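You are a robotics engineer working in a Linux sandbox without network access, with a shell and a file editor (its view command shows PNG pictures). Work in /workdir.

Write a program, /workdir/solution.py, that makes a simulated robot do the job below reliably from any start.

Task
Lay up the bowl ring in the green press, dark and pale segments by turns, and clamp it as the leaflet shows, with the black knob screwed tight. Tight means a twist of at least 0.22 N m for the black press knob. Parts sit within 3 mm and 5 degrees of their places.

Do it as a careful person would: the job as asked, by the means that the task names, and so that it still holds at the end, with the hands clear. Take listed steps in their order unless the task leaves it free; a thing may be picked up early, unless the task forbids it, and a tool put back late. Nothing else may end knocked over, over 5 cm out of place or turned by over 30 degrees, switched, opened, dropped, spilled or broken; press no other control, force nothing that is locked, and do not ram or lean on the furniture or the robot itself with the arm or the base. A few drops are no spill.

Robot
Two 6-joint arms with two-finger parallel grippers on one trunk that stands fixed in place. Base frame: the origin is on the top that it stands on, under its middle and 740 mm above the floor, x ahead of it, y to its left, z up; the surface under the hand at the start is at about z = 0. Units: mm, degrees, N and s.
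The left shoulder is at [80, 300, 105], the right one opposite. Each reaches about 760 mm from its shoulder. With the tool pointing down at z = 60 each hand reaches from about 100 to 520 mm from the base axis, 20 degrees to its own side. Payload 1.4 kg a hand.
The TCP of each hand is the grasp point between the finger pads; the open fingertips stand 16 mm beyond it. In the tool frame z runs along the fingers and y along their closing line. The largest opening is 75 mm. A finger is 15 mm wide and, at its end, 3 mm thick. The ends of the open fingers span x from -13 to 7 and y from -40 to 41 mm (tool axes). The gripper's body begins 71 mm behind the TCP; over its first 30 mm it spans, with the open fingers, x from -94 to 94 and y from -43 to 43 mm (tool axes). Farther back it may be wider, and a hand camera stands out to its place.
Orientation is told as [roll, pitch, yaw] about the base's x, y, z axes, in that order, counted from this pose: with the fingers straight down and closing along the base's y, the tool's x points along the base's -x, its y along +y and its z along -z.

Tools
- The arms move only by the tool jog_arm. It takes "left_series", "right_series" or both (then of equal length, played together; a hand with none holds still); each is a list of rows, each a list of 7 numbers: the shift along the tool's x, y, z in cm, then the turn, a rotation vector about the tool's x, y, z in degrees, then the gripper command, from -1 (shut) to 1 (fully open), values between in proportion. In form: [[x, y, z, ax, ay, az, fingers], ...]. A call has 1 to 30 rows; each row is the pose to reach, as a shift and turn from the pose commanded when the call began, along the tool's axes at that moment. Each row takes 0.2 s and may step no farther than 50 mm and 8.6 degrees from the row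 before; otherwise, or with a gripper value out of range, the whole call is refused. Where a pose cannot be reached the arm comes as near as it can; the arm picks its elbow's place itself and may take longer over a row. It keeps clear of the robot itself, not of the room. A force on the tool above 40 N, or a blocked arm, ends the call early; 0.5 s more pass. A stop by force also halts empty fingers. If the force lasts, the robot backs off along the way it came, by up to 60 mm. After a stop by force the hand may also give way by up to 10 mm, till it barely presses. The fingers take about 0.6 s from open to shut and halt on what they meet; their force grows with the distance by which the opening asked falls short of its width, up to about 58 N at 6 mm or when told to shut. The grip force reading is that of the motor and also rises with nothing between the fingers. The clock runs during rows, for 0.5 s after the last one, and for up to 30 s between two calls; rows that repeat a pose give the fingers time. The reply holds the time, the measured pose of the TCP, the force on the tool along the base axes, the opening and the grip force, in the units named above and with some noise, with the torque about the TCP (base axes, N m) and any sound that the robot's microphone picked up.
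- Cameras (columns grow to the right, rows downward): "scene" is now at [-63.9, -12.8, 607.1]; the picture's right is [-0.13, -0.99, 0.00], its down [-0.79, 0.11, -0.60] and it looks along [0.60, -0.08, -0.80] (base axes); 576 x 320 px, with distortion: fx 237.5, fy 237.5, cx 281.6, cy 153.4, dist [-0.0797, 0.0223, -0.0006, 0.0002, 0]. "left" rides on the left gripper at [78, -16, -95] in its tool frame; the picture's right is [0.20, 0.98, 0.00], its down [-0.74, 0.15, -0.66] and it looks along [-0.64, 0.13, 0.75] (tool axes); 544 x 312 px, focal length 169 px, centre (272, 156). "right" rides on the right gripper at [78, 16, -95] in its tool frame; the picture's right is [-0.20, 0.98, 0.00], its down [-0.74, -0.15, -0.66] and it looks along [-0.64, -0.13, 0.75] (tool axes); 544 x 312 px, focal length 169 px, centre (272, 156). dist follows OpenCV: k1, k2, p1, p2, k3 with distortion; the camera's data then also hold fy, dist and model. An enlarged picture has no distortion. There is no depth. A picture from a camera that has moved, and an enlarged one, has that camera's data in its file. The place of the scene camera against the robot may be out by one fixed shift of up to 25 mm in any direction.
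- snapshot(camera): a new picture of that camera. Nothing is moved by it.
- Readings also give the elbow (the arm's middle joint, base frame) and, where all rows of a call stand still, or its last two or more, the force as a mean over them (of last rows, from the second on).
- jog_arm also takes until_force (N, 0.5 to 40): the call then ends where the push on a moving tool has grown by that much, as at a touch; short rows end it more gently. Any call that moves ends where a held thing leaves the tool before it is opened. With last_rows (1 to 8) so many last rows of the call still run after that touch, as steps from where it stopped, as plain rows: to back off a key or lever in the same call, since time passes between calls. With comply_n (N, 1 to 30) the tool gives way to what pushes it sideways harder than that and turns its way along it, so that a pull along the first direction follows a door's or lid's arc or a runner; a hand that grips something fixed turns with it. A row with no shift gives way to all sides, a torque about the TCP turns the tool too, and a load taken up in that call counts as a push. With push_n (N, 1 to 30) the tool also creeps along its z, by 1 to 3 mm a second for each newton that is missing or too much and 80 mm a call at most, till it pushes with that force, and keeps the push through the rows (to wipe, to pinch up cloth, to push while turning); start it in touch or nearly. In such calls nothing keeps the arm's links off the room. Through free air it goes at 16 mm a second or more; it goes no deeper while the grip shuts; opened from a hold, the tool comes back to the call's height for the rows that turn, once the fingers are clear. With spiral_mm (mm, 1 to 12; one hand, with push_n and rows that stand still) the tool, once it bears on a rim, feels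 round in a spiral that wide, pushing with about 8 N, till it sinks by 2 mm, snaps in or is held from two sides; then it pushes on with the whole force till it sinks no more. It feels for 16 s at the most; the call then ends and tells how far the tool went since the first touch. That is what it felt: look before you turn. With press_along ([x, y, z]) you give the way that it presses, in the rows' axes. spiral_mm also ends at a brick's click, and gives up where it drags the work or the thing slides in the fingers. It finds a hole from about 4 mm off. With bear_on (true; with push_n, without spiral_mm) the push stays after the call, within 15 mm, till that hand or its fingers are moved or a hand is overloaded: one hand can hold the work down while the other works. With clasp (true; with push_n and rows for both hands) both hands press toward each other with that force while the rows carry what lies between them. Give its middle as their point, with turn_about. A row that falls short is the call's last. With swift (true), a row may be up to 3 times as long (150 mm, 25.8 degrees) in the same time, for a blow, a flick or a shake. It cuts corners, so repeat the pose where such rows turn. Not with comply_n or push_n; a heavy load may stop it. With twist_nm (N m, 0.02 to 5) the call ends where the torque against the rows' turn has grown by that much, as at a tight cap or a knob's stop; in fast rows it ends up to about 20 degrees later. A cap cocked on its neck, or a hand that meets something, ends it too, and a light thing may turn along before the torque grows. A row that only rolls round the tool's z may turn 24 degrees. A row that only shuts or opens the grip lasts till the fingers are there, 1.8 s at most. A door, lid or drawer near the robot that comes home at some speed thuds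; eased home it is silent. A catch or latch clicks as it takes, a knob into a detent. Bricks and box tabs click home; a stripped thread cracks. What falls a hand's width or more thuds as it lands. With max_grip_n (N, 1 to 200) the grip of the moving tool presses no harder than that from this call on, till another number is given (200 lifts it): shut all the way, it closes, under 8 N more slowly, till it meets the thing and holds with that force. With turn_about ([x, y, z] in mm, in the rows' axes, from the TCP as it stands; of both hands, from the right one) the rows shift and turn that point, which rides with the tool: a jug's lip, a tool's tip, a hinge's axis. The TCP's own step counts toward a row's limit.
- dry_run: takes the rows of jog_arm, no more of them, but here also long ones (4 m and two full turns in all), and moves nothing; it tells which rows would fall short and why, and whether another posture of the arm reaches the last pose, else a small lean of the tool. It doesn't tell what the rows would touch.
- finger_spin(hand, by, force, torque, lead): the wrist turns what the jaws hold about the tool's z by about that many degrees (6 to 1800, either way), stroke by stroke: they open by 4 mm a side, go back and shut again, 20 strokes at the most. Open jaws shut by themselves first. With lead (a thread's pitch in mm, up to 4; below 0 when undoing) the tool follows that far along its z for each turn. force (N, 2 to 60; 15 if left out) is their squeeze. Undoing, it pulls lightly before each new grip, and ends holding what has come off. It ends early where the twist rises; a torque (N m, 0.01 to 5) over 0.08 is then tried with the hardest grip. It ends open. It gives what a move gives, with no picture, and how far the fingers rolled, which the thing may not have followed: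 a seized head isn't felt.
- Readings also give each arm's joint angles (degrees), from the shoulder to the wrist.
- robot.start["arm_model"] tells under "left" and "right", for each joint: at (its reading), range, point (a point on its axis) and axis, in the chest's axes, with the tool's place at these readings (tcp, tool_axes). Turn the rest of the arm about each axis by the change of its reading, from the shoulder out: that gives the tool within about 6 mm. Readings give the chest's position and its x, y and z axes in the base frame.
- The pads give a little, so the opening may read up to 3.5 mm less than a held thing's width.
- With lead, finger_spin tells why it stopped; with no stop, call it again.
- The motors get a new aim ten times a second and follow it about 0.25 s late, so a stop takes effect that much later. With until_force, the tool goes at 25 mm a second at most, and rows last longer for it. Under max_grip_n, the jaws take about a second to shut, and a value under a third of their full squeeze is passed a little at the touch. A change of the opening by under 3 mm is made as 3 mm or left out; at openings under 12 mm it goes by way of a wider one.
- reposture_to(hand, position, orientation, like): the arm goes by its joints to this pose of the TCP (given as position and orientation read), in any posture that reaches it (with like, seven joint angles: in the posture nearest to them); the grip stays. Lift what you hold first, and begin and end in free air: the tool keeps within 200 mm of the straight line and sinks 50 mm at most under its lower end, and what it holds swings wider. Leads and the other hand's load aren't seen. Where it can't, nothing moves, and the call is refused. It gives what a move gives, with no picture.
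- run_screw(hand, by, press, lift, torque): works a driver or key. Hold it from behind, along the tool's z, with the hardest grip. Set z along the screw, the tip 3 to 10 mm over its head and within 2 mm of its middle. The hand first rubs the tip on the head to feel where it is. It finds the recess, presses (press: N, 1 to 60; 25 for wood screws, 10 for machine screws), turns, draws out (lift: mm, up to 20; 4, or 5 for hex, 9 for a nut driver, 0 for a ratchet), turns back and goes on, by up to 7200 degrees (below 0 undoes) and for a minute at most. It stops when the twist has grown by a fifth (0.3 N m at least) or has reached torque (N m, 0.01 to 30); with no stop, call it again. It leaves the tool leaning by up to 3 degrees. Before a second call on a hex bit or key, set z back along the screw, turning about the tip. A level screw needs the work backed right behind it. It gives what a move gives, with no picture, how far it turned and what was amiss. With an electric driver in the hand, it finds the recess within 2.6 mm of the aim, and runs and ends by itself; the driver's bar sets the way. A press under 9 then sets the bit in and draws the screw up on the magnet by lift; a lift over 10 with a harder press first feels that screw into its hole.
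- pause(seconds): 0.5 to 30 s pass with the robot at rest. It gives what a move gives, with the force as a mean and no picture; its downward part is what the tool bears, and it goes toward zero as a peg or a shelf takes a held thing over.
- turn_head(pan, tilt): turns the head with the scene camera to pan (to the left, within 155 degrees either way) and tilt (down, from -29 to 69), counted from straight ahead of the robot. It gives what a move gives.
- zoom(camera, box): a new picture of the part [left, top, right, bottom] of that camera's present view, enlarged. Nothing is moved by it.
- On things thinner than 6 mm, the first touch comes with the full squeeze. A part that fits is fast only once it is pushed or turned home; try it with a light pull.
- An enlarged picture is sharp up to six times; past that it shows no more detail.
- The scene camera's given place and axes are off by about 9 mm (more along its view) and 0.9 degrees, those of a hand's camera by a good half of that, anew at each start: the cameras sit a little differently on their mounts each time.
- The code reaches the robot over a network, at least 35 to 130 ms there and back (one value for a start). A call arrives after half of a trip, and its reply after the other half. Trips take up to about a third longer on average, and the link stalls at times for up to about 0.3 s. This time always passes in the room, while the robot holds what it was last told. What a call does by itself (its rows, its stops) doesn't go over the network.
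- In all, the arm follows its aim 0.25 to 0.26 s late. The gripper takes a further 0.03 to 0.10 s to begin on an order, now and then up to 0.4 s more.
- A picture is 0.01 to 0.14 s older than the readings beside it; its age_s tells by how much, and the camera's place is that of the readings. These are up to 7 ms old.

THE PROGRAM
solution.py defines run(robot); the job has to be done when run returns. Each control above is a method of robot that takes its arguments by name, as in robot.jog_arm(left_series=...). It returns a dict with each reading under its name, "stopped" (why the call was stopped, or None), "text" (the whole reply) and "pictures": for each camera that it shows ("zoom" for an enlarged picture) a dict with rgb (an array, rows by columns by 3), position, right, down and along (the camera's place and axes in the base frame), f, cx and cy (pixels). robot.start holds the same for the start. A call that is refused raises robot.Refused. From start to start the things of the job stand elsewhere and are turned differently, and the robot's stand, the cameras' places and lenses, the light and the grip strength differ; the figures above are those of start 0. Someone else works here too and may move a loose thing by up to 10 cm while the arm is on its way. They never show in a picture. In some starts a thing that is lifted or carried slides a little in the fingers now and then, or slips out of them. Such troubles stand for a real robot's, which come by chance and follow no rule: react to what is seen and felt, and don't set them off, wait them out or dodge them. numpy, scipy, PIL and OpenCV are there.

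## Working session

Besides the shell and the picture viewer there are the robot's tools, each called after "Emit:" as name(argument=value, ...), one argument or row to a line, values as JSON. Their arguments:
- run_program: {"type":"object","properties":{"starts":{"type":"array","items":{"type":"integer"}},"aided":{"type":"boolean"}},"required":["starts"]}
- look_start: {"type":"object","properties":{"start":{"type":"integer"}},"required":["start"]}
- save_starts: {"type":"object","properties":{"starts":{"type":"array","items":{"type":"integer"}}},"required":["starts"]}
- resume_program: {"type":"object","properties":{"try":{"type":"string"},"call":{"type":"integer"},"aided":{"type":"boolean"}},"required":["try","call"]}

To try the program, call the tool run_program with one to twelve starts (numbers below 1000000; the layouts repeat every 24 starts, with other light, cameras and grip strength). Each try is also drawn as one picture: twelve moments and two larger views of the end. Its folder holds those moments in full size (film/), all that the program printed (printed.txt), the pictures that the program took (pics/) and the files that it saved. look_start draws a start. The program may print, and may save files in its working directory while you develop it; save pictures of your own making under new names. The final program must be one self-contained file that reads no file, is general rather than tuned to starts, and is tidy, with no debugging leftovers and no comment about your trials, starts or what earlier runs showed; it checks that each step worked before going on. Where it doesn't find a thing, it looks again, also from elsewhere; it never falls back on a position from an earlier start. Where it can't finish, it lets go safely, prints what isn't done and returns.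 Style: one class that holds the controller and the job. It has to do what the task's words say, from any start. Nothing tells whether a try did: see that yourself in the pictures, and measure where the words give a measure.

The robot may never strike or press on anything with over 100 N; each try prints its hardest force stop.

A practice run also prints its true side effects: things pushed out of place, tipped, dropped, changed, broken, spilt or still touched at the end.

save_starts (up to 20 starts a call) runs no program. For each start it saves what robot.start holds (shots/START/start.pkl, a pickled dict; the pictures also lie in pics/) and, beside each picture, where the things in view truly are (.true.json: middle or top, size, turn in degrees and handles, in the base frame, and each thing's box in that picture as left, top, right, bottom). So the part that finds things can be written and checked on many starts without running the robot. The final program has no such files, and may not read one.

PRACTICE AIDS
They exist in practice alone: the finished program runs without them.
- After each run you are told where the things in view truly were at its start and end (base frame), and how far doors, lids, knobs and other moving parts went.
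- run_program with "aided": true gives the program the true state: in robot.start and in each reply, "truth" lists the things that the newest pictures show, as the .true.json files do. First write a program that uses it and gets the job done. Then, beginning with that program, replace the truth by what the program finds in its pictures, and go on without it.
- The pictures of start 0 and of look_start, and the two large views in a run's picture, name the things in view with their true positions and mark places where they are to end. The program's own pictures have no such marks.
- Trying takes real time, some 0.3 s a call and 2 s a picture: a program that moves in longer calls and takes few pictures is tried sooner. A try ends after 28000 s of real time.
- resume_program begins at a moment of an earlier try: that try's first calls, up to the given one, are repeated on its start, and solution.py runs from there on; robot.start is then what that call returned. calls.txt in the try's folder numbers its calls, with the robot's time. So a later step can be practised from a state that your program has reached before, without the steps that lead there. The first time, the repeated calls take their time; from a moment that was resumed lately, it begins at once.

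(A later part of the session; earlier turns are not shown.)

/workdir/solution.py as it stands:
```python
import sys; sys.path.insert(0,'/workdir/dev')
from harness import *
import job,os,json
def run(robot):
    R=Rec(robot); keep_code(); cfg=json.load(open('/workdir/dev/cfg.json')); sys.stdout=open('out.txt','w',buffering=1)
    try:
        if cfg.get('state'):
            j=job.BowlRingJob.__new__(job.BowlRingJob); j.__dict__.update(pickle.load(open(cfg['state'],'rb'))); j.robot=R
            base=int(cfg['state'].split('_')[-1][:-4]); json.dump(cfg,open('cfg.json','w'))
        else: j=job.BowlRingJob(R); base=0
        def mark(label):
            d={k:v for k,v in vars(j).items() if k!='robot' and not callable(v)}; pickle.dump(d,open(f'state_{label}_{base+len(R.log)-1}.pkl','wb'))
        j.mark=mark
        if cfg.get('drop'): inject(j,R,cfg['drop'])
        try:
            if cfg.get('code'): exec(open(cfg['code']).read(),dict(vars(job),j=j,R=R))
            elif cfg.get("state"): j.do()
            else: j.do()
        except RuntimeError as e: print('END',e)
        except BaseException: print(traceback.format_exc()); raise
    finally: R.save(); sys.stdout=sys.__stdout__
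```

Emit:
run_program(
  starts=[3106,3016,3065,3091,3020,2413,3002,3008,3011,3012,3015,3009],
  aided=true,
)

```text
start 3106: the program ran to its end; ended at 887 s after 580 calls; force stops 0; side effects: none; picture: runs/041_start3106/film.png
truly, at the start (base frame, mm): walnut segment middle [305.0, 456.0, 25.0], turned 32.0 degrees; maple segment middle [282.0, 367.0, 25.0], turned -61.0 degrees; walnut segment middle [245.0, 299.0, 11.0], turned 75.0 degrees; maple segment middle [396.0, 430.0, 25.0], turned 82.0 degrees; walnut segment middle [396.0, 355.0, 25.0], turned -96.0 degrees; maple segment middle [377.0, 283.0, 25.0], turned 99.0 degrees; walnut segment middle [480.0, 455.0, 25.0], turned -138.0 degrees; maple segment middle [287.0, -30.0, 25.0], turned 68.0 degrees; walnut segment middle [339.0, -94.0, 25.0], turned 110.0 degrees; maple segment middle [319.0, -200.0, 25.0], turned -85.0 degrees; clear press plate middle [510.0, -70.0, 33.0], turned -90.0 degrees; brass collar middle [627.0, 123.0, 13.0], turned 26.0 degrees; black press knob middle [447.0, -241.0, 20.0], turned -175.0 degrees; ring press middle [420.0, 130.0, 57.0], turned -90.0 degrees; bowl ring board middle [450.0, 130.0, 11.0], turned -90.0 degrees; bowl ring leaflet middle [768.0, 129.0, 133.0], turned -94.0 degrees
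truly, at the end (base frame, mm): walnut segment middle [439.0, 192.0, 39.0], turned -18.0 degrees; maple segment middle [471.0, 92.0, 39.0], turned -127.0 degrees; walnut segment middle [484.0, 129.0, 39.0], turned -91.0 degrees; maple segment middle [399.0, 191.0, 39.0], turned 18.0 degrees; walnut segment middle [439.0, 69.0, 39.0], turned -163.0 degrees; maple segment middle [356.0, 130.0, 39.0], turned 90.0 degrees; walnut segment middle [368.0, 93.0, 39.0], turned 126.0 degrees; maple segment middle [400.0, 70.0, 39.0], turned 162.0 degrees; walnut segment middle [368.0, 168.0, 39.0], turned 54.0 degrees; maple segment middle [471.0, 169.0, 39.0], turned -54.0 degrees; clear press plate middle [420.0, 131.0, 62.0], turned -74.0 degrees; brass collar middle [420.0, 131.0, 79.0], turned 2.0 degrees; black press knob middle [420.0, 131.0, 95.0], turned 174.0 degrees; wheel tray middle [230.0, 920.0, 163.0], turned 89.0 degrees

start 3016: the program ran to its end; ended at 743 s after 503 calls; force stops 0; side effects: none; picture: runs/041_start3016/film.png
truly, at the start (base frame, mm): walnut segment middle [266.0, 459.0, 19.0], turned -149.0 degrees; maple segment middle [268.0, 404.0, 20.0], turned 49.0 degrees; walnut segment middle [238.0, 320.0, 11.0], turned -103.0 degrees; maple segment middle [396.0, 430.0, 25.0], turned 82.0 degrees; walnut segment middle [396.0, 355.0, 25.0], turned -96.0 degrees; maple segment middle [386.0, 288.0, 25.0], turned 155.0 degrees; walnut segment middle [493.0, 421.0, 25.0], turned -166.0 degrees; maple segment middle [325.0, -20.0, 25.0], turned -82.0 degrees; walnut segment middle [268.0, -72.0, 21.0], turned 146.0 degrees; maple segment middle [289.0, -230.0, 20.0], turned 52.0 degrees; clear press plate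 middle [510.0, -70.0, 33.0], turned -90.0 degrees; brass collar middle [608.0, 344.0, 19.0], turned 36.0 degrees; black press knob middle [376.0, -135.0, 25.0], turned 149.0 degrees; wheel tray middle [230.0, 920.0, 163.0], turned 89.0 degrees; truck chassis middle [460.0, 900.0, 149.0], turned 92.0 degrees; truck chassis middle [460.0, 900.0, 167.0], turned 91.0 degrees
truly, at the end (base frame, mm): walnut segment middle [368.0, 168.0, 39.0], turned 54.0 degrees; maple segment middle [472.0, 94.0, 39.0], turned -126.0 degrees; walnut segment middle [439.0, 192.0, 39.0], turned -18.0 degrees; maple segment middle [400.0, 191.0, 39.0], turned 18.0 degrees; walnut segment middle [440.0, 70.0, 39.0], turned -162.0 degrees; maple segment middle [356.0, 131.0, 39.0], turned 90.0 degrees; walnut segment middle [368.0, 93.0, 39.0], turned 126.0 degrees; maple segment middle [471.0, 169.0, 39.0], turned -53.0 degrees; walnut segment middle [484.0, 132.0, 39.0], turned -89.0 degrees; maple segment middle [400.0, 69.0, 39.0], turned 162.0 degrees; clear press plate middle [420.0, 131.0, 62.0], turned -74.0 degrees; brass collar middle [420.0, 130.0, 79.0], turned 7.0 degrees; black press knob middle [420.0, 130.0, 95.0], turned 113.0 degrees; wheel tray middle [230.0, 920.0, 163.0], turned 89.0 degrees

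start 3065: the program ran to its end; ended at 795 s after 630 calls; force stops 0; side effects: none; picture: runs/041_start3065/film.png
truly, at the start (base frame, mm): walnut segment middle [304.0, 430.0, 25.0], turned 114.0 degrees; maple segment middle [264.0, 361.0, 18.0], turned -161.0 degrees; walnut segment middle [339.0, 303.0, 25.0], turned -85.0 degrees; maple segment middle [370.0, 508.0, 11.0], turned 19.0 degrees; walnut segment middle [438.0, 366.0, 25.0], turned -95.0 degrees; maple segment middle [396.0, 280.0, 25.0], turned -90.0 degrees; walnut segment middle [477.0, 469.0, 25.0], turned -70.0 degrees; maple segment middle [254.0, -3.0, 11.0], turned -7.0 degrees; walnut segment middle [254.0, -114.0, 11.0], turned 133.0 degrees; maple segment middle [311.0, -206.0, 25.0], turned -131.0 degrees; clear press plate middle [510.0, -70.0, 33.0], turned -90.0 degrees; brass collar middle [562.0, 96.0, 19.0], turned 54.0 degrees; black press knob middle [423.0, -203.0, 25.0], turned 146.0 degrees; ring press middle [420.0, 130.0, 57.0], turned -90.0 degrees; bowl ring board middle [450.0, 130.0, 11.0], turned -90.0 degrees; bowl ring leaflet middle [787.0, 149.0, 133.0], turned -82.0 degrees
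truly, at the end (base frame, mm): walnut segment middle [368.0, 167.0, 39.0], turned 54.0 degrees; maple segment middle [356.0, 130.0, 39.0], turned 90.0 degrees; walnut segment middle [439.0, 191.0, 39.0], turned -17.0 degrees; maple segment middle [472.0, 94.0, 39.0], turned -125.0 degrees; walnut segment middle [484.0, 131.0, 39.0], turned -89.0 degrees; maple segment middle [402.0, 69.0, 39.0], turned 163.0 degrees; walnut segment middle [441.0, 69.0, 39.0], turned -161.0 degrees; maple segment middle [400.0, 191.0, 39.0], turned 19.0 degrees; walnut segment middle [369.0, 91.0, 39.0], turned 127.0 degrees; maple segment middle [471.0, 169.0, 39.0], turned -53.0 degrees; clear press plate middle [420.0, 130.0, 62.0], turned -75.0 degrees; brass collar middle [420.0, 130.0, 79.0], turned 56.0 degrees; black press knob middle [420.0, 130.0, 101.0], turned -51.0 degrees; wheel tray middle [230.0, 920.0, 163.0], turned 89.0 degrees

start 3091: the program ran to its end; ended at 708 s after 474 calls; force stops 0; side effects: none; picture: runs/041_start3091/film.png
truly, at the start (base frame, mm): walnut segment middle [298.0, 41.0, 25.0], turned 110.0 degrees; maple segment middle [294.0, -24.0, 25.0], turned 31.0 degrees; walnut segment middle [286.0, -87.0, 25.0], turned -19.0 degrees; maple segment middle [386.0, 82.0, 25.0], turned 163.0 degrees; walnut segment middle [419.0, 8.0, 25.0], turned -117.0 degrees; maple segment middle [396.0, -70.0, 25.0], turned -90.0 degrees; walnut segment middle [524.0, 52.0, 25.0], turned 68.0 degrees; maple segment middle [341.0, -419.0, 25.0], turned 84.0 degrees; walnut segment middle [248.0, -458.0, 11.0], turned 99.0 degrees; maple segment middle [325.0, -520.0, 25.0], turned -96.0 degrees; clear press plate middle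 [510.0, -420.0, 33.0], turned -90.0 degrees; brass collar middle [593.0, -212.0, 19.0], turned -156.0 degrees; black press knob middle [418.0, -566.0, 25.0], turned -56.0 degrees; truck chassis middle [460.0, 550.0, 149.0], turned 92.0 degrees; truck chassis middle [460.0, 550.0, 167.0], turned 91.0 degrees; truck chassis middle [460.0, 550.0, 185.0], turned 92.0 degrees
truly, at the end (base frame, mm): walnut segment middle [369.0, -182.0, 39.0], turned 54.0 degrees; maple segment middle [401.0, -159.0, 39.0], turned 17.0 degrees; walnut segment middle [440.0, -159.0, 39.0], turned -19.0 degrees; maple segment middle [400.0, -281.0, 39.0], turned 162.0 degrees; walnut segment middle [440.0, -281.0, 39.0], turned -162.0 degrees; maple segment middle [472.0, -258.0, 39.0], turned -126.0 degrees; walnut segment middle [484.0, -221.0, 39.0], turned -90.0 degrees; maple segment middle [356.0, -219.0, 39.0], turned 90.0 degrees; walnut segment middle [368.0, -258.0, 39.0], turned 126.0 degrees; maple segment middle [472.0, -183.0, 39.0], turned -54.0 degrees; clear press plate middle [420.0, -220.0, 62.0], turned -59.0 degrees; brass collar middle [419.0, -220.0, 79.0], turned -161.0 degrees; black press knob middle [420.0, -220.0, 95.0], turned -58.0 degrees; wheel tray middle [230.0, 570.0, 163.0], turned 89.0 degrees; truck chassis middle [460.0, 550.0, 185.0], turned 92.0 degrees; truck chassis middle [460.0, 550.0, 167.0], turned 91.0 degrees

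start 3020: the program ran to its end; ended at 749 s after 486 calls; force stops 0; side effects: none; picture: runs/041_start3020/film.png
truly, at the start (base frame, mm): walnut segment middle [280.0, 80.0, 25.0], turned -90.0 degrees; maple segment middle [196.0, 49.0, 11.0], turned -133.0 degrees; walnut segment middle [234.0, -81.0, 25.0], turned -8.0 degrees; maple segment middle [337.0, 111.0, 25.0], turned 150.0 degrees; walnut segment middle [336.0, 47.0, 25.0], turned -38.0 degrees; maple segment middle [326.0, -97.0, 25.0], turned 8.0 degrees; walnut segment middle [475.0, 82.0, 25.0], turned 67.0 degrees; maple segment middle [217.0, -385.0, 20.0], turned 164.0 degrees; walnut segment middle [275.0, -445.0, 25.0], turned 82.0 degrees; maple segment middle [291.0, -511.0, 25.0], turned -134.0 degrees; clear press plate middle [460.0, -420.0, 33.0], turned -90.0 degrees; brass collar middle [561.0, -109.0, 19.0], turned 3.0 degrees; black press knob middle [390.0, -566.0, 25.0], turned -27.0 degrees; truck chassis middle [410.0, 550.0, 149.0], turned 92.0 degrees; truck chassis middle [410.0, 550.0, 167.0], turned 91.0 degrees; truck chassis middle [410.0, 550.0, 185.0], turned 92.0 degrees
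truly, at the end (base frame, mm): walnut segment middle [391.0, -280.0, 39.0], turned -161.0 degrees; maple segment middle [351.0, -281.0, 39.0], turned 162.0 degrees; walnut segment middle [390.0, -159.0, 39.0], turned -18.0 degrees; maple segment middle [307.0, -220.0, 39.0], turned 90.0 degrees; walnut segment middle [435.0, -219.0, 39.0], turned -89.0 degrees; maple segment middle [350.0, -159.0, 39.0], turned 18.0 degrees; walnut segment middle [319.0, -182.0, 39.0], turned 54.0 degrees; maple segment middle [423.0, -256.0, 39.0], turned -125.0 degrees; walnut segment middle [319.0, -257.0, 39.0], turned 126.0 degrees; maple segment middle [422.0, -182.0, 39.0], turned -53.0 degrees; clear press plate middle [371.0, -219.0, 62.0], turned -60.0 degrees; brass collar middle [370.0, -220.0, 79.0], turned -12.0 degrees; black press knob middle [370.0, -220.0, 95.0], turned -24.0 degrees; wheel tray middle [180.0, 570.0, 163.0], turned 89.0 degrees; truck chassis middle [410.0, 550.0, 185.0], turned 92.0 degrees; truck chassis middle [410.0, 550.0, 167.0], turned 91.0 degrees

start 2413: the program ran to its end; ended at 762 s after 497 calls; force stops 0; side effects: none; picture: runs/041_start2413/film.png
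truly, at the start (base frame, mm): walnut segment middle [265.0, 55.0, 19.0], turned 7.0 degrees; maple segment middle [292.0, -27.0, 25.0], turned -138.0 degrees; walnut segment middle [255.0, -80.0, 11.0], turned 77.0 degrees; maple segment middle [371.0, 77.0, 25.0], turned -28.0 degrees; walnut segment middle [396.0, 5.0, 25.0], turned -96.0 degrees; maple segment middle [396.0, -70.0, 25.0], turned -90.0 degrees; walnut segment middle [512.0, 89.0, 25.0], turned -110.0 degrees; maple segment middle [325.0, -370.0, 25.0], turned -82.0 degrees; walnut segment middle [251.0, -489.0, 11.0], turned -27.0 degrees; maple segment middle [325.0, -520.0, 25.0], turned -96.0 degrees; clear press plate middle [510.0, -420.0, 33.0], turned -90.0 degrees; brass collar middle [517.0, -84.0, 19.0], turned -6.0 degrees; black press knob middle [455.0, -539.0, 25.0], turned -110.0 degrees; truck chassis middle [460.0, 550.0, 149.0], turned 92.0 degrees; truck chassis middle [460.0, 550.0, 167.0], turned 91.0 degrees; truck chassis middle [460.0, 550.0, 185.0], turned 92.0 degrees
truly, at the end (base frame, mm): walnut segment middle [369.0, -182.0, 39.0], turned 54.0 degrees; maple segment middle [401.0, -281.0, 39.0], turned 162.0 degrees; walnut segment middle [441.0, -160.0, 39.0], turned -18.0 degrees; maple segment middle [473.0, -258.0, 39.0], turned -126.0 degrees; walnut segment middle [441.0, -281.0, 39.0], turned -162.0 degrees; maple segment middle [357.0, -220.0, 39.0], turned 90.0 degrees; walnut segment middle [485.0, -221.0, 39.0], turned -90.0 degrees; maple segment middle [473.0, -183.0, 39.0], turned -54.0 degrees; walnut segment middle [369.0, -258.0, 39.0], turned 126.0 degrees; maple segment middle [401.0, -159.0, 39.0], turned 18.0 degrees; clear press plate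 middle [420.0, -220.0, 62.0], turned -60.0 degrees; brass collar middle [420.0, -220.0, 79.0], turned -22.0 degrees; black press knob middle [420.0, -220.0, 95.0], turned -110.0 degrees; wheel tray middle [230.0, 570.0, 163.0], turned 89.0 degrees; truck chassis middle [460.0, 550.0, 185.0], turned 92.0 degrees; truck chassis middle [460.0, 550.0, 167.0], turned 91.0 degrees

start 3002: the program ran to its end; ended at 951 s after 657 calls; force stops 0; side effects: none; picture: runs/041_start3002/film.png
truly, at the start (base frame, mm): walnut segment middle [302.0, 459.0, 25.0], turned 179.0 degrees; maple segment middle [268.0, 412.0, 19.0], turned -159.0 degrees; walnut segment middle [251.0, 306.0, 11.0], turned -70.0 degrees; maple segment middle [389.0, 493.0, 20.0], turned 44.0 degrees; walnut segment middle [396.0, 355.0, 25.0], turned -96.0 degrees; maple segment middle [392.0, 266.0, 25.0], turned 147.0 degrees; walnut segment middle [528.0, 474.0, 25.0], turned -135.0 degrees; maple segment middle [268.0, 75.0, 21.0], turned 162.0 degrees; walnut segment middle [261.0, -90.0, 11.0], turned 97.0 degrees; maple segment middle [295.0, -169.0, 25.0], turned -82.0 degrees; clear press plate middle [510.0, -70.0, 33.0], turned -90.0 degrees; brass collar middle [633.0, 55.0, 13.0], turned 91.0 degrees; black press knob middle [376.0, -198.0, 25.0], turned -125.0 degrees; wheel tray middle [230.0, 920.0, 163.0], turned 89.0 degrees; truck chassis middle [460.0, 900.0, 149.0], turned 92.0 degrees; truck chassis middle [460.0, 900.0, 167.0], turned 91.0 degrees
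truly, at the end (base frame, mm): walnut segment middle [368.0, 93.0, 39.0], turned 125.0 degrees; maple segment middle [472.0, 93.0, 39.0], turned -126.0 degrees; walnut segment middle [439.0, 191.0, 39.0], turned -18.0 degrees; maple segment middle [400.0, 191.0, 39.0], turned 18.0 degrees; walnut segment middle [484.0, 131.0, 39.0], turned -89.0 degrees; maple segment middle [356.0, 131.0, 39.0], turned 89.0 degrees; walnut segment middle [440.0, 69.0, 39.0], turned -162.0 degrees; maple segment middle [400.0, 69.0, 39.0], turned 161.0 degrees; walnut segment middle [368.0, 168.0, 39.0], turned 54.0 degrees; maple segment middle [472.0, 168.0, 39.0], turned -54.0 degrees; clear press plate middle [421.0, 130.0, 62.0], turned -77.0 degrees; brass collar middle [420.0, 130.0, 79.0], turned 98.0 degrees; black press knob middle [420.0, 130.0, 95.0], turned -83.0 degrees; wheel tray middle [230.0, 920.0, 163.0], turned 89.0 degrees

start 3008: the program ran to its end; ended at 811 s after 532 calls; force stops 0; side effects: none; picture: runs/041_start3008/film.png
truly, at the start (base frame, mm): walnut segment middle [255.0, 448.0, 11.0], turned -72.0 degrees; maple segment middle [326.0, 344.0, 25.0], turned 0.0 degrees; walnut segment middle [251.0, 308.0, 11.0], turned -19.0 degrees; maple segment middle [396.0, 430.0, 25.0], turned 82.0 degrees; walnut segment middle [439.0, 351.0, 25.0], turned -29.0 degrees; maple segment middle [383.0, 323.0, 25.0], turned -94.0 degrees; walnut segment middle [470.0, 468.0, 25.0], turned -16.0 degrees; maple segment middle [248.0, -83.0, 11.0], turned 109.0 degrees; walnut segment middle [325.0, -95.0, 25.0], turned 82.0 degrees; maple segment middle [325.0, -170.0, 25.0], turned -96.0 degrees; clear press plate middle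 [510.0, -70.0, 33.0], turned -90.0 degrees; brass collar middle [560.0, 333.0, 19.0], turned 174.0 degrees; black press knob middle [439.0, -231.0, 18.0], turned -116.0 degrees; ring press middle [420.0, 130.0, 57.0], turned -90.0 degrees; bowl ring board middle [450.0, 130.0, 11.0], turned -90.0 degrees; orange t-shirt middle [800.0, -298.0, 43.0], its own corners (two of the hem, then the upper outer ends) [[694.0, -276.0, 8.0], [915.0, -247.0, 17.0], [860.0, -302.0, 7.0], [767.0, -302.0, 7.0]], the middle of its top edge [896.0, -326.0, 8.0], 17% lying open
truly, at the end (base frame, mm): walnut segment middle [440.0, 69.0, 39.0], turned -162.0 degrees; maple segment middle [400.0, 191.0, 39.0], turned 18.0 degrees; walnut segment middle [368.0, 168.0, 39.0], turned 54.0 degrees; maple segment middle [356.0, 131.0, 39.0], turned 90.0 degrees; walnut segment middle [439.0, 191.0, 39.0], turned -18.0 degrees; maple segment middle [472.0, 93.0, 39.0], turned -126.0 degrees; walnut segment middle [484.0, 130.0, 39.0], turned -90.0 degrees; maple segment middle [400.0, 70.0, 39.0], turned 162.0 degrees; walnut segment middle [368.0, 93.0, 39.0], turned 126.0 degrees; maple segment middle [472.0, 168.0, 39.0], turned -54.0 degrees; clear press plate middle [420.0, 131.0, 62.0], turned -80.0 degrees; brass collar middle [419.0, 131.0, 79.0], turned 138.0 degrees; black press knob middle [420.0, 130.0, 95.0], turned -91.0 degrees; wheel tray middle [230.0, 920.0, 163.0], turned 89.0 degrees

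start 3011: the program ran to its end; ended at 755 s after 520 calls; force stops 0; side effects: none; picture: runs/041_start3011/film.png
truly, at the start (base frame, mm): walnut segment middle [203.0, 38.0, 11.0], turned -28.0 degrees; maple segment middle [280.0, 5.0, 25.0], turned 90.0 degrees; walnut segment middle [197.0, -53.0, 11.0], turned -36.0 degrees; maple segment middle [368.0, 93.0, 25.0], turned -82.0 degrees; walnut segment middle [379.0, 17.0, 25.0], turned -156.0 degrees; maple segment middle [346.0, -70.0, 25.0], turned -90.0 degrees; walnut segment middle [421.0, 102.0, 25.0], turned 8.0 degrees; maple segment middle [206.0, -290.0, 11.0], turned -159.0 degrees; maple segment middle [260.0, -504.0, 25.0], turned 5.0 degrees; clear press plate middle [460.0, -420.0, 33.0], turned -90.0 degrees; brass collar middle [512.0, -10.0, 19.0], turned -45.0 degrees; black press knob middle [355.0, -530.0, 25.0], turned 180.0 degrees; ring press middle [370.0, -220.0, 57.0], turned -90.0 degrees; bowl ring board middle [400.0, -220.0, 11.0], turned -90.0 degrees; truck chassis middle [410.0, 550.0, 149.0], turned 92.0 degrees; truck chassis middle [410.0, 550.0, 167.0], turned 91.0 degrees
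truly, at the end (base frame, mm): walnut segment middle [434.0, -221.0, 39.0], turned -90.0 degrees; maple segment middle [350.0, -159.0, 39.0], turned 18.0 degrees; walnut segment middle [318.0, -182.0, 39.0], turned 54.0 degrees; maple segment middle [422.0, -183.0, 39.0], turned -54.0 degrees; walnut segment middle [390.0, -281.0, 39.0], turned -162.0 degrees; maple segment middle [422.0, -258.0, 39.0], turned -126.0 degrees; walnut segment middle [389.0, -159.0, 39.0], turned -18.0 degrees; maple segment middle [349.0, -280.0, 39.0], turned -19.0 degrees; walnut segment middle [317.0, -257.0, 39.0], turned 125.0 degrees; maple segment middle [306.0, -219.0, 39.0], turned 90.0 degrees; clear press plate middle [369.0, -219.0, 62.0], turned -61.0 degrees; brass collar middle [369.0, -220.0, 79.0], turned -59.0 degrees; black press knob middle [370.0, -220.0, 95.0], turned -171.0 degrees; truck chassis middle [410.0, 550.0, 185.0], turned 92.0 degrees; truck chassis middle [410.0, 550.0, 167.0], turned 91.0 degrees; truck chassis middle [410.0, 550.0, 149.0], turned 92.0 degrees

start 3012: the program ran to its end; ended at 769 s after 505 calls; force stops 0; side effects: none; picture: runs/041_start3012/film.png
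truly, at the start (base frame, mm): walnut segment middle [151.0, 49.0, 11.0], turned -21.0 degrees; maple segment middle [162.0, -16.0, 11.0], turned 119.0 degrees; walnut segment middle [164.0, -108.0, 19.0], turned -151.0 degrees; maple segment middle [286.0, 105.0, 25.0], turned -138.0 degrees; walnut segment middle [296.0, 5.0, 25.0], turned -96.0 degrees; maple segment middle [296.0, -70.0, 25.0], turned -90.0 degrees; walnut segment middle [361.0, 113.0, 25.0], turned -77.0 degrees; maple segment middle [243.0, -354.0, 25.0], turned 7.0 degrees; maple segment middle [155.0, -484.0, 11.0], turned 14.0 degrees; clear press plate middle [410.0, -420.0, 33.0], turned -90.0 degrees; brass collar middle [471.0, -245.0, 19.0], turned 72.0 degrees; black press knob middle [276.0, -561.0, 25.0], turned 103.0 degrees; bowl ring board middle [350.0, -220.0, 11.0], turned -90.0 degrees; ring press middle [320.0, -220.0, 57.0], turned -90.0 degrees; truck chassis middle [360.0, 550.0, 149.0], turned 92.0 degrees; truck chassis middle [445.0, 550.0, 149.0], turned 90.0 degrees
truly, at the end (base frame, mm): walnut segment middle [341.0, -159.0, 39.0], turned -18.0 degrees; maple segment middle [372.0, -183.0, 39.0], turned -54.0 degrees; walnut segment middle [269.0, -259.0, 39.0], turned 127.0 degrees; maple segment middle [301.0, -281.0, 39.0], turned 162.0 degrees; walnut segment middle [341.0, -281.0, 39.0], turned -162.0 degrees; maple segment middle [372.0, -258.0, 39.0], turned -126.0 degrees; walnut segment middle [385.0, -221.0, 39.0], turned -90.0 degrees; maple segment middle [301.0, -159.0, 39.0], turned 18.0 degrees; walnut segment middle [269.0, -182.0, 39.0], turned 54.0 degrees; maple segment middle [256.0, -221.0, 39.0], turned -90.0 degrees; clear press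 plate middle [320.0, -221.0, 62.0], turned -45.0 degrees; brass collar middle [320.0, -221.0, 79.0], turned 90.0 degrees; black press knob middle [320.0, -220.0, 95.0], turned 132.0 degrees; truck chassis middle [360.0, 550.0, 167.0], turned 91.0 degrees; truck chassis middle [360.0, 550.0, 149.0], turned 92.0 degrees; truck chassis middle [445.0, 550.0, 185.0], turned 93.0 degrees

start 3015: the program ran to its end; ended at 819 s after 577 calls; force stops 0; side effects: none; picture: runs/041_start3015/film.png
truly, at the start (base frame, mm): walnut segment middle [335.0, 513.0, 11.0], turned -12.0 degrees; maple segment middle [254.0, 389.0, 11.0], turned -81.0 degrees; walnut segment middle [258.0, 276.0, 11.0], turned 26.0 degrees; maple segment middle [396.0, 430.0, 25.0], turned 82.0 degrees; walnut segment middle [396.0, 355.0, 25.0], turned -96.0 degrees; maple segment middle [396.0, 280.0, 25.0], turned -90.0 degrees; walnut segment middle [471.0, 407.0, 25.0], turned -21.0 degrees; maple segment middle [254.0, -45.0, 11.0], turned 117.0 degrees; walnut segment middle [325.0, -95.0, 25.0], turned 82.0 degrees; maple segment middle [304.0, -232.0, 21.0], turned -100.0 degrees; clear press plate middle [510.0, -70.0, 33.0], turned -90.0 degrees; brass collar middle [613.0, 98.0, 19.0], turned 13.0 degrees; black press knob middle [433.0, -199.0, 25.0], turned 49.0 degrees; ring press middle [420.0, 130.0, 57.0], turned -90.0 degrees; bowl ring board middle [450.0, 130.0, 11.0], turned -90.0 degrees; orange t-shirt middle [800.0, -298.0, 43.0], its own corners (two of the hem, then the upper outer ends) [[694.0, -276.0, 8.0], [915.0, -247.0, 17.0], [860.0, -302.0, 7.0], [767.0, -302.0, 7.0]], the middle of its top edge [896.0, -326.0, 8.0], 17% lying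 open
truly, at the end (base frame, mm): walnut segment middle [484.0, 129.0, 39.0], turned -90.0 degrees; maple segment middle [472.0, 168.0, 39.0], turned -54.0 degrees; walnut segment middle [368.0, 168.0, 39.0], turned 54.0 degrees; maple segment middle [400.0, 191.0, 39.0], turned 18.0 degrees; walnut segment middle [440.0, 69.0, 39.0], turned -162.0 degrees; maple segment middle [471.0, 92.0, 39.0], turned -126.0 degrees; walnut segment middle [439.0, 192.0, 39.0], turned -18.0 degrees; maple segment middle [400.0, 69.0, 39.0], turned 162.0 degrees; walnut segment middle [368.0, 92.0, 39.0], turned 126.0 degrees; maple segment middle [356.0, 130.0, 39.0], turned 90.0 degrees; clear press plate middle [420.0, 131.0, 62.0], turned -77.0 degrees; brass collar middle [420.0, 131.0, 79.0], turned 7.0 degrees; black press knob middle [420.0, 130.0, 95.0], turned 51.0 degrees; wheel tray middle [230.0, 920.0, 163.0], turned 89.0 degrees

start 3009: the program ran to its end; ended at 773 s after 516 calls; force stops 0; side effects: none; picture: runs/041_start3009/film.png
truly, at the start (base frame, mm): walnut segment middle [211.0, 39.0, 19.0], turned 28.0 degrees; maple segment middle [280.0, 5.0, 25.0], turned 90.0 degrees; walnut segment middle [251.0, -85.0, 25.0], turned -149.0 degrees; maple segment middle [345.0, 109.0, 25.0], turned 13.0 degrees; walnut segment middle [358.0, -1.0, 25.0], turned 84.0 degrees; maple segment middle [346.0, -70.0, 25.0], turned -90.0 degrees; walnut segment middle [442.0, 123.0, 25.0], turned 19.0 degrees; walnut segment middle [216.0, -484.0, 19.0], turned -149.0 degrees; maple segment middle [260.0, -594.0, 11.0], turned -5.0 degrees; clear press plate middle [460.0, -420.0, 33.0], turned -90.0 degrees; brass collar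 middle [519.0, -173.0, 19.0], turned -24.0 degrees; black press knob middle [387.0, -563.0, 25.0], turned -159.0 degrees; ring press middle [370.0, -220.0, 57.0], turned -90.0 degrees; bowl ring board middle [400.0, -220.0, 11.0], turned -90.0 degrees; truck chassis middle [410.0, 550.0, 149.0], turned 92.0 degrees; truck chassis middle [410.0, 550.0, 167.0], turned 91.0 degrees
truly, at the end (base frame, mm): walnut segment middle [434.0, -220.0, 39.0], turned -90.0 degrees; maple segment middle [305.0, -220.0, 39.0], turned 90.0 degrees; walnut segment middle [390.0, -281.0, 39.0], turned -162.0 degrees; maple segment middle [422.0, -183.0, 39.0], turned -54.0 degrees; walnut segment middle [317.0, -183.0, 39.0], turned 54.0 degrees; maple segment middle [422.0, -257.0, 39.0], turned -126.0 degrees; walnut segment middle [390.0, -159.0, 39.0], turned -18.0 degrees; maple segment middle [349.0, -281.0, 39.0], turned 162.0 degrees; walnut segment middle [317.0, -258.0, 39.0], turned 126.0 degrees; maple segment middle [350.0, -159.0, 39.0], turned 18.0 degrees; clear press plate middle [369.0, -220.0, 62.0], turned -62.0 degrees; brass collar middle [369.0, -220.0, 79.0], turned -24.0 degrees; black press knob middle [370.0, -220.0, 95.0], turned 169.0 degrees; truck chassis middle [410.0, 550.0, 185.0], turned 92.0 degrees; truck chassis middle [410.0, 550.0, 167.0], turned 91.0 degrees; truck chassis middle [410.0, 550.0, 149.0], turned 92.0 degrees
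```

```bash
cd /workdir && cp dev/final_030.py solution.py; grep -n "^knob" -A110 runs/041_start3065/out.txt | cut -c1-170 | head -150; for d in runs/041_*; do echo $d; grep -E "afresh|Giving|Turning|FLAG|Not done" $d/out.txt; done
```

```text
132:knob right [ 408. -210.   24.] transfer 8.2 1 469.3
133-  take knob 44.0 [-0.1 -0.7 -0.9 -0.1  0.   0. ]
134-  load knob 0.76 203 [ 2.  -0.1 -0.1 -0.   0.1  0. ]
135-  down [ 1.5 -0.1  0.4  0.3 -0.5  0. ] 0
136:knob left [321. -22.  26.] direct 1.3 7 498.7
137-  take knob 39.9 [0.5 0.2 1.  0.  0.1 0.1]
138-  load knob 0.83 197 [ 1.8 -0.  -0.8  0.4 -0.3  0.1]
139-  press True [-2.9 -1.4  0.9  0.  -0.8 -0.5]
140-  load knob 0.84 196 [ 0.1 -0.  -0.1 -0.   0.1 -0. ]
141-  press True [ 1.7  1.3 -0.2  0.1  0.3  0.3]
142-    aimed [0. 0.] [-0.4 -0.1  3.7] [0.7 1.2 3.8]
143-  load knob 0.83 198 [-0. -0.  0.  0.  0. -0.]
144-  press True [ 0.2  0.3  0.1 -0.   0.   0. ]
145-    aimed [0. 0.] [-0.   0.2  3.7] [0.6 0.7 3.6]
146-  load knob 0.84 198 [-0.1  0.   0.   0.1 -0.  -0. ]
147-  press True [-0.1 -0.3 -0.2  0.  -0.  -0. ]
148-    aimed [0. 0.] [-0.  -0.2  3.9] [ 0.3 -0.2  3.7]
149-    leaned [-1.1 -0.2 -8.6]
150-    stroke 27 0.08 [-16.7  35.4  63.7  86.4  95.6 -76.7] 38.8 528.5
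151-    stroke 70 0.07 [-21.9  40.4  55.6  87.5  89.2 -37.9] 38.4 533.8
152-    stroke 129 0.05 [-22.   40.3  55.7  87.8  89.5 -37.4] 38.4 542.3
153-    stroke 187 0.05 [-22.   40.1  56.1  87.4  89.5 -38.3] 38.4 550.1
154-    stroke 254 0.08 [-22.5  41.2  54.6  88.   89.3 -31.1] 38.4 558.7
155-    stroke 254 -0.04 [-22.4  41.2  53.8  88.2  89.2 -30.1] 38.8 561.8
156-    stroke 254 0.04 [-22.4  41.2  53.7  88.2  89.3 -30. ] 38.8 565.6
157-    stroke 254 0.04 [-22.3  41.2  53.9  88.2  89.5 -29.9] 38.8 568.7
158-    stroke 254 0.02 [-22.5  41.2  53.8  88.2  89.3 -29.9] 38.8 572.3
159-    stroke 254 -0.04 [-22.4  41.2  53.8  88.1  89.3 -29.8] 38.8 575.4
160-    stroke 254 0.01 [-22.4  41.3  53.7  88.3  89.4 -29.8] 38.8 579.0
161-    stroke 254 -0.04 [-22.4  41.2  53.8  88.   89.3 -29.7] 38.8 582.6
162-    stroke 254 -0.01 [-22.4  41.2  53.8  88.1  89.4 -29.7] 38.8 586.2
163-    stroke 254 -0.06 [-22.5  41.2  53.7  88.2  89.3 -29.7] 38.8 589.3
164-    stroke 254 -0.02 [-22.4  41.3  53.5  88.1  89.1 -29.6] 38.8 592.9
165-    stroke 254 -0.02 [-22.4  41.4  53.5  88.2  89.4 -29.5] 38.8 596.5
166-    stroke 254 -0.04 [-22.4  41.4  53.5  88.2  89.4 -29.4] 38.8 599.5
167-    stroke 254 -0.02 [-22.4  41.3  53.6  88.2  89.4 -29.4] 38.8 603.1
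168-    stroke 254 -0.04 [-22.4  41.4  53.5  88.1  89.3 -29.3] 38.8 606.2
169-    stroke 254 -0.01 [-22.4  41.3  53.6  88.1  89.4 -29.3] 38.8 609.3
170-    stroke 254 0.0 [-22.4  41.3  53.5  88.2  89.5 -29.2] 38.8 612.9
171-    stroke 254 0.01 [-22.4  41.3  53.6  88.1  89.5 -29.2] 38.8 616.5
172-    stroke 254 0.02 [-22.3  41.3  53.7  88.1  89.4 -29.2] 38.8 620.3
173-    stroke 254 0.0 [-22.4  41.4  53.6  88.2  89.3 -29.2] 38.8 623.4
174-    stroke 254 -0.01 [-22.4  41.4  53.4  88.1  89.2 -29.2] 38.8 627.0
175-    stroke 254 0.01 [-22.4  41.4  53.4  88.3  89.5 -29.1] 38.8 630.6
176-    stroke 254 0.01 [-22.4  41.3  53.5  88.   89.3 -29. ] 38.8 634.2
177-    stroke 254 -0.03 [-22.4  41.4  53.3  88.2  89.3 -29. ] 38.8 637.8
178-    stroke 254 -0.03 [-22.3  41.3  53.5  88.1  89.4 -28.9] 38.8 641.4
179-    stroke 254 -0.02 [-22.4  41.3  53.5  88.1  89.3 -28.9] 38.8 645.0
180-    stroke 254 0.0 [-22.4  41.5  53.3  88.4  89.6 -28.9] 38.8 648.8
181-    stroke 254 0.03 [-22.4  41.3  53.5  88.2  89.5 -28.9] 38.8 652.5
182-    stroke 254 -0.01 [-22.4  41.4  53.4  88.   89.3 -28.8] 38.8 655.5
183-    stroke 254 0.02 [-22.4  41.4  53.4  88.1  89.3 -28.8] 38.8 658.6
184-    stroke 254 -0.02 [-22.4  41.4  53.4  88.2  89.4 -28.7] 38.8 661.7
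185-    stroke 254 -0.02 [-22.4  41.4  53.4  88.1  89.3 -28.7] 38.8 664.8
186-    stroke 254 0.01 [-22.4  41.4  53.4  88.2  89.5 -28.6] 38.8 668.4
187-    stroke 254 0.03 [-22.4  41.5  53.3  88.3  89.4 -28.6] 38.8 672.0
188-    stroke 254 0.01 [-22.3  41.5  53.2  88.1  89.3 -28.5] 38.8 675.6
189-    stroke 254 -0.01 [-22.3  41.5  53.3  88.1  89.4 -28.5] 38.8 678.6
190-    stroke 254 -0.01 [-22.4  41.4  53.4  88.1  89.4 -28.5] 38.8 681.7
191-    stroke 254 0.0 [-22.4  41.5  53.3  88.1  89.3 -28.4] 38.8 684.8
192-    stroke 254 -0.02 [-22.4  41.5  53.2  88.2  89.4 -28.4] 38.8 688.4
193-    stroke 254 -0.02 [-22.4  41.4  53.5  88.   89.5 -28.3] 38.8 691.5
194-    stroke 254 -0.03 [-22.4  41.5  53.3  88.2  89.4 -28.3] 38.8 695.2
195-    stroke 254 0.02 [-22.4  41.4  53.4  88.1  89.3 -28.3] 38.8 699.0
196-    stroke 254 0.0 [-22.4  41.5  53.2  88.2  89.5 -28.2] 38.8 702.7
197-    stroke 254 -0.02 [-22.4  41.6  53.1  88.2  89.4 -28.2] 38.8 705.8
198-    stroke 254 0.04 [-22.4  41.5  53.2  88.1  89.3 -28.2] 38.8 709.4
199-    stroke 254 0.0 [-22.4  41.5  53.4  88.1  89.4 -28.2] 38.8 713.0
200-    stroke 254 -0.03 [-22.4  41.5  53.3  88.2  89.4 -28.2] 38.8 716.1
201-    stroke 254 0.04 [-22.3  41.5  53.3  88.2  89.5 -28.1] 38.8 720.0
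202-    stroke 254 -0.01 [-22.4  41.5  53.3  88.   89.4 -28.1] 38.8 723.6
203-    stroke 254 -0.01 [-22.4  41.5  53.3  88.1  89.4 -28.1] 38.8 727.2
204-    stroke 254 0.01 [-22.3  41.5  53.3  88.   89.4 -28. ] 38.8 730.9
205-    stroke 254 -0.02 [-22.4  41.5  53.2  88.1  89.3 -28. ] 38.8 734.6
206-    stroke 254 -0.04 [-22.4  41.5  53.2  88.1  89.4 -28. ] 38.8 738.3
207-    stroke 254 -0.03 [-22.3  41.5  53.2  88.1  89.4 -28. ] 38.8 741.9
208-    stroke 254 0.02 [-22.3  41.5  53.2  88.2  89.5 -27.9] 38.8 745.7
209-    stroke 254 0.05 [-22.4  41.6  53.1  88.2  89.3 -27.9] 38.8 748.8
210-    stroke 254 0.01 [-22.4  41.6  53.1  88.3  89.4 -27.9] 38.8 751.9
211-    stroke 254 -0.05 [-22.5  41.5  53.2  88.1  89.4 -27.9] 38.8 755.5
212-    stroke 254 -0.02 [-22.5  41.5  53.2  88.1  89.3 -27.9] 38.8 759.2
213-    stroke 254 0.0 [-22.5  41.6  53.   88.2  89.3 -27.9] 38.8 762.9
214-    stroke 254 0.01 [-22.4  41.6  53.   88.2  89.2 -27.9] 38.8 766.5
215-    stroke 254 -0.03 [-22.4  41.6  53.1  88.2  89.3 -27.8] 38.8 770.0
216-    stroke 254 -0.02 [-22.4  41.5  53.2  88.1  89.4 -27.8] 38.8 773.1
217-    stroke 254 0.0 [-22.4  41.5  53.2  88.   89.3 -27.8] 38.8 776.2
218-    stroke 254 0.02 [-22.4  41.5  53.3  88.   89.4 -27.7] 38.8 779.8
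219-    stroke 254 -0.03 [-22.5  41.6  53.   88.3  89.4 -27.7] 38.8 783.4
220-Giving up: the knob did not screw down tight.
221-Traceback (most recent call last):
222-  File "/workdir/dev/job.py", line 1854, in do
223-    self._assemble()
224-    ~~~~~~~~~~~~~~^^
225-  File "/workdir/dev/job.py", line 1846, in _assemble
226-    self._step(kind)
227-    ~~~~~~~~~~^^^^^^
228-  File "/workdir/dev/job.py", line 1834, in _step
229-    self._screw(plan.arm, plan.place)
230-    ~~~~~~~~~~~^^^^^^^^^^^^^^^^^^^^^^
231-  File "/workdir/dev/job.py", line 1780, in _screw
232-    raise RuntimeError('the knob did not screw down tight')
233-RuntimeError: the knob did not screw down tight
234-Not done: 1 x black knob.
runs/041_start2413
runs/041_start3002
runs/041_start3008
runs/041_start3009
Starting this step afresh: the dark segment is not where it was.
runs/041_start3011
Starting this step afresh: the dark segment is not where it was.
Starting this step afresh: the dark segment cannot go to its place in this grip.
  FLAGGED
runs/041_start3012
runs/041_start3015
  FLAGGED
runs/041_start3016
runs/041_start3020
runs/041_start3065
Starting this step afresh: the pale segment cannot go to its place in this grip.
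Giving up: the knob did not screw down tight.
Not done: 1 x black knob.
runs/041_start3091
Starting this step afresh: the dark segment is not where it was.
runs/041_start3106
Starting this step afresh: the segment does not go down into the trough.
```

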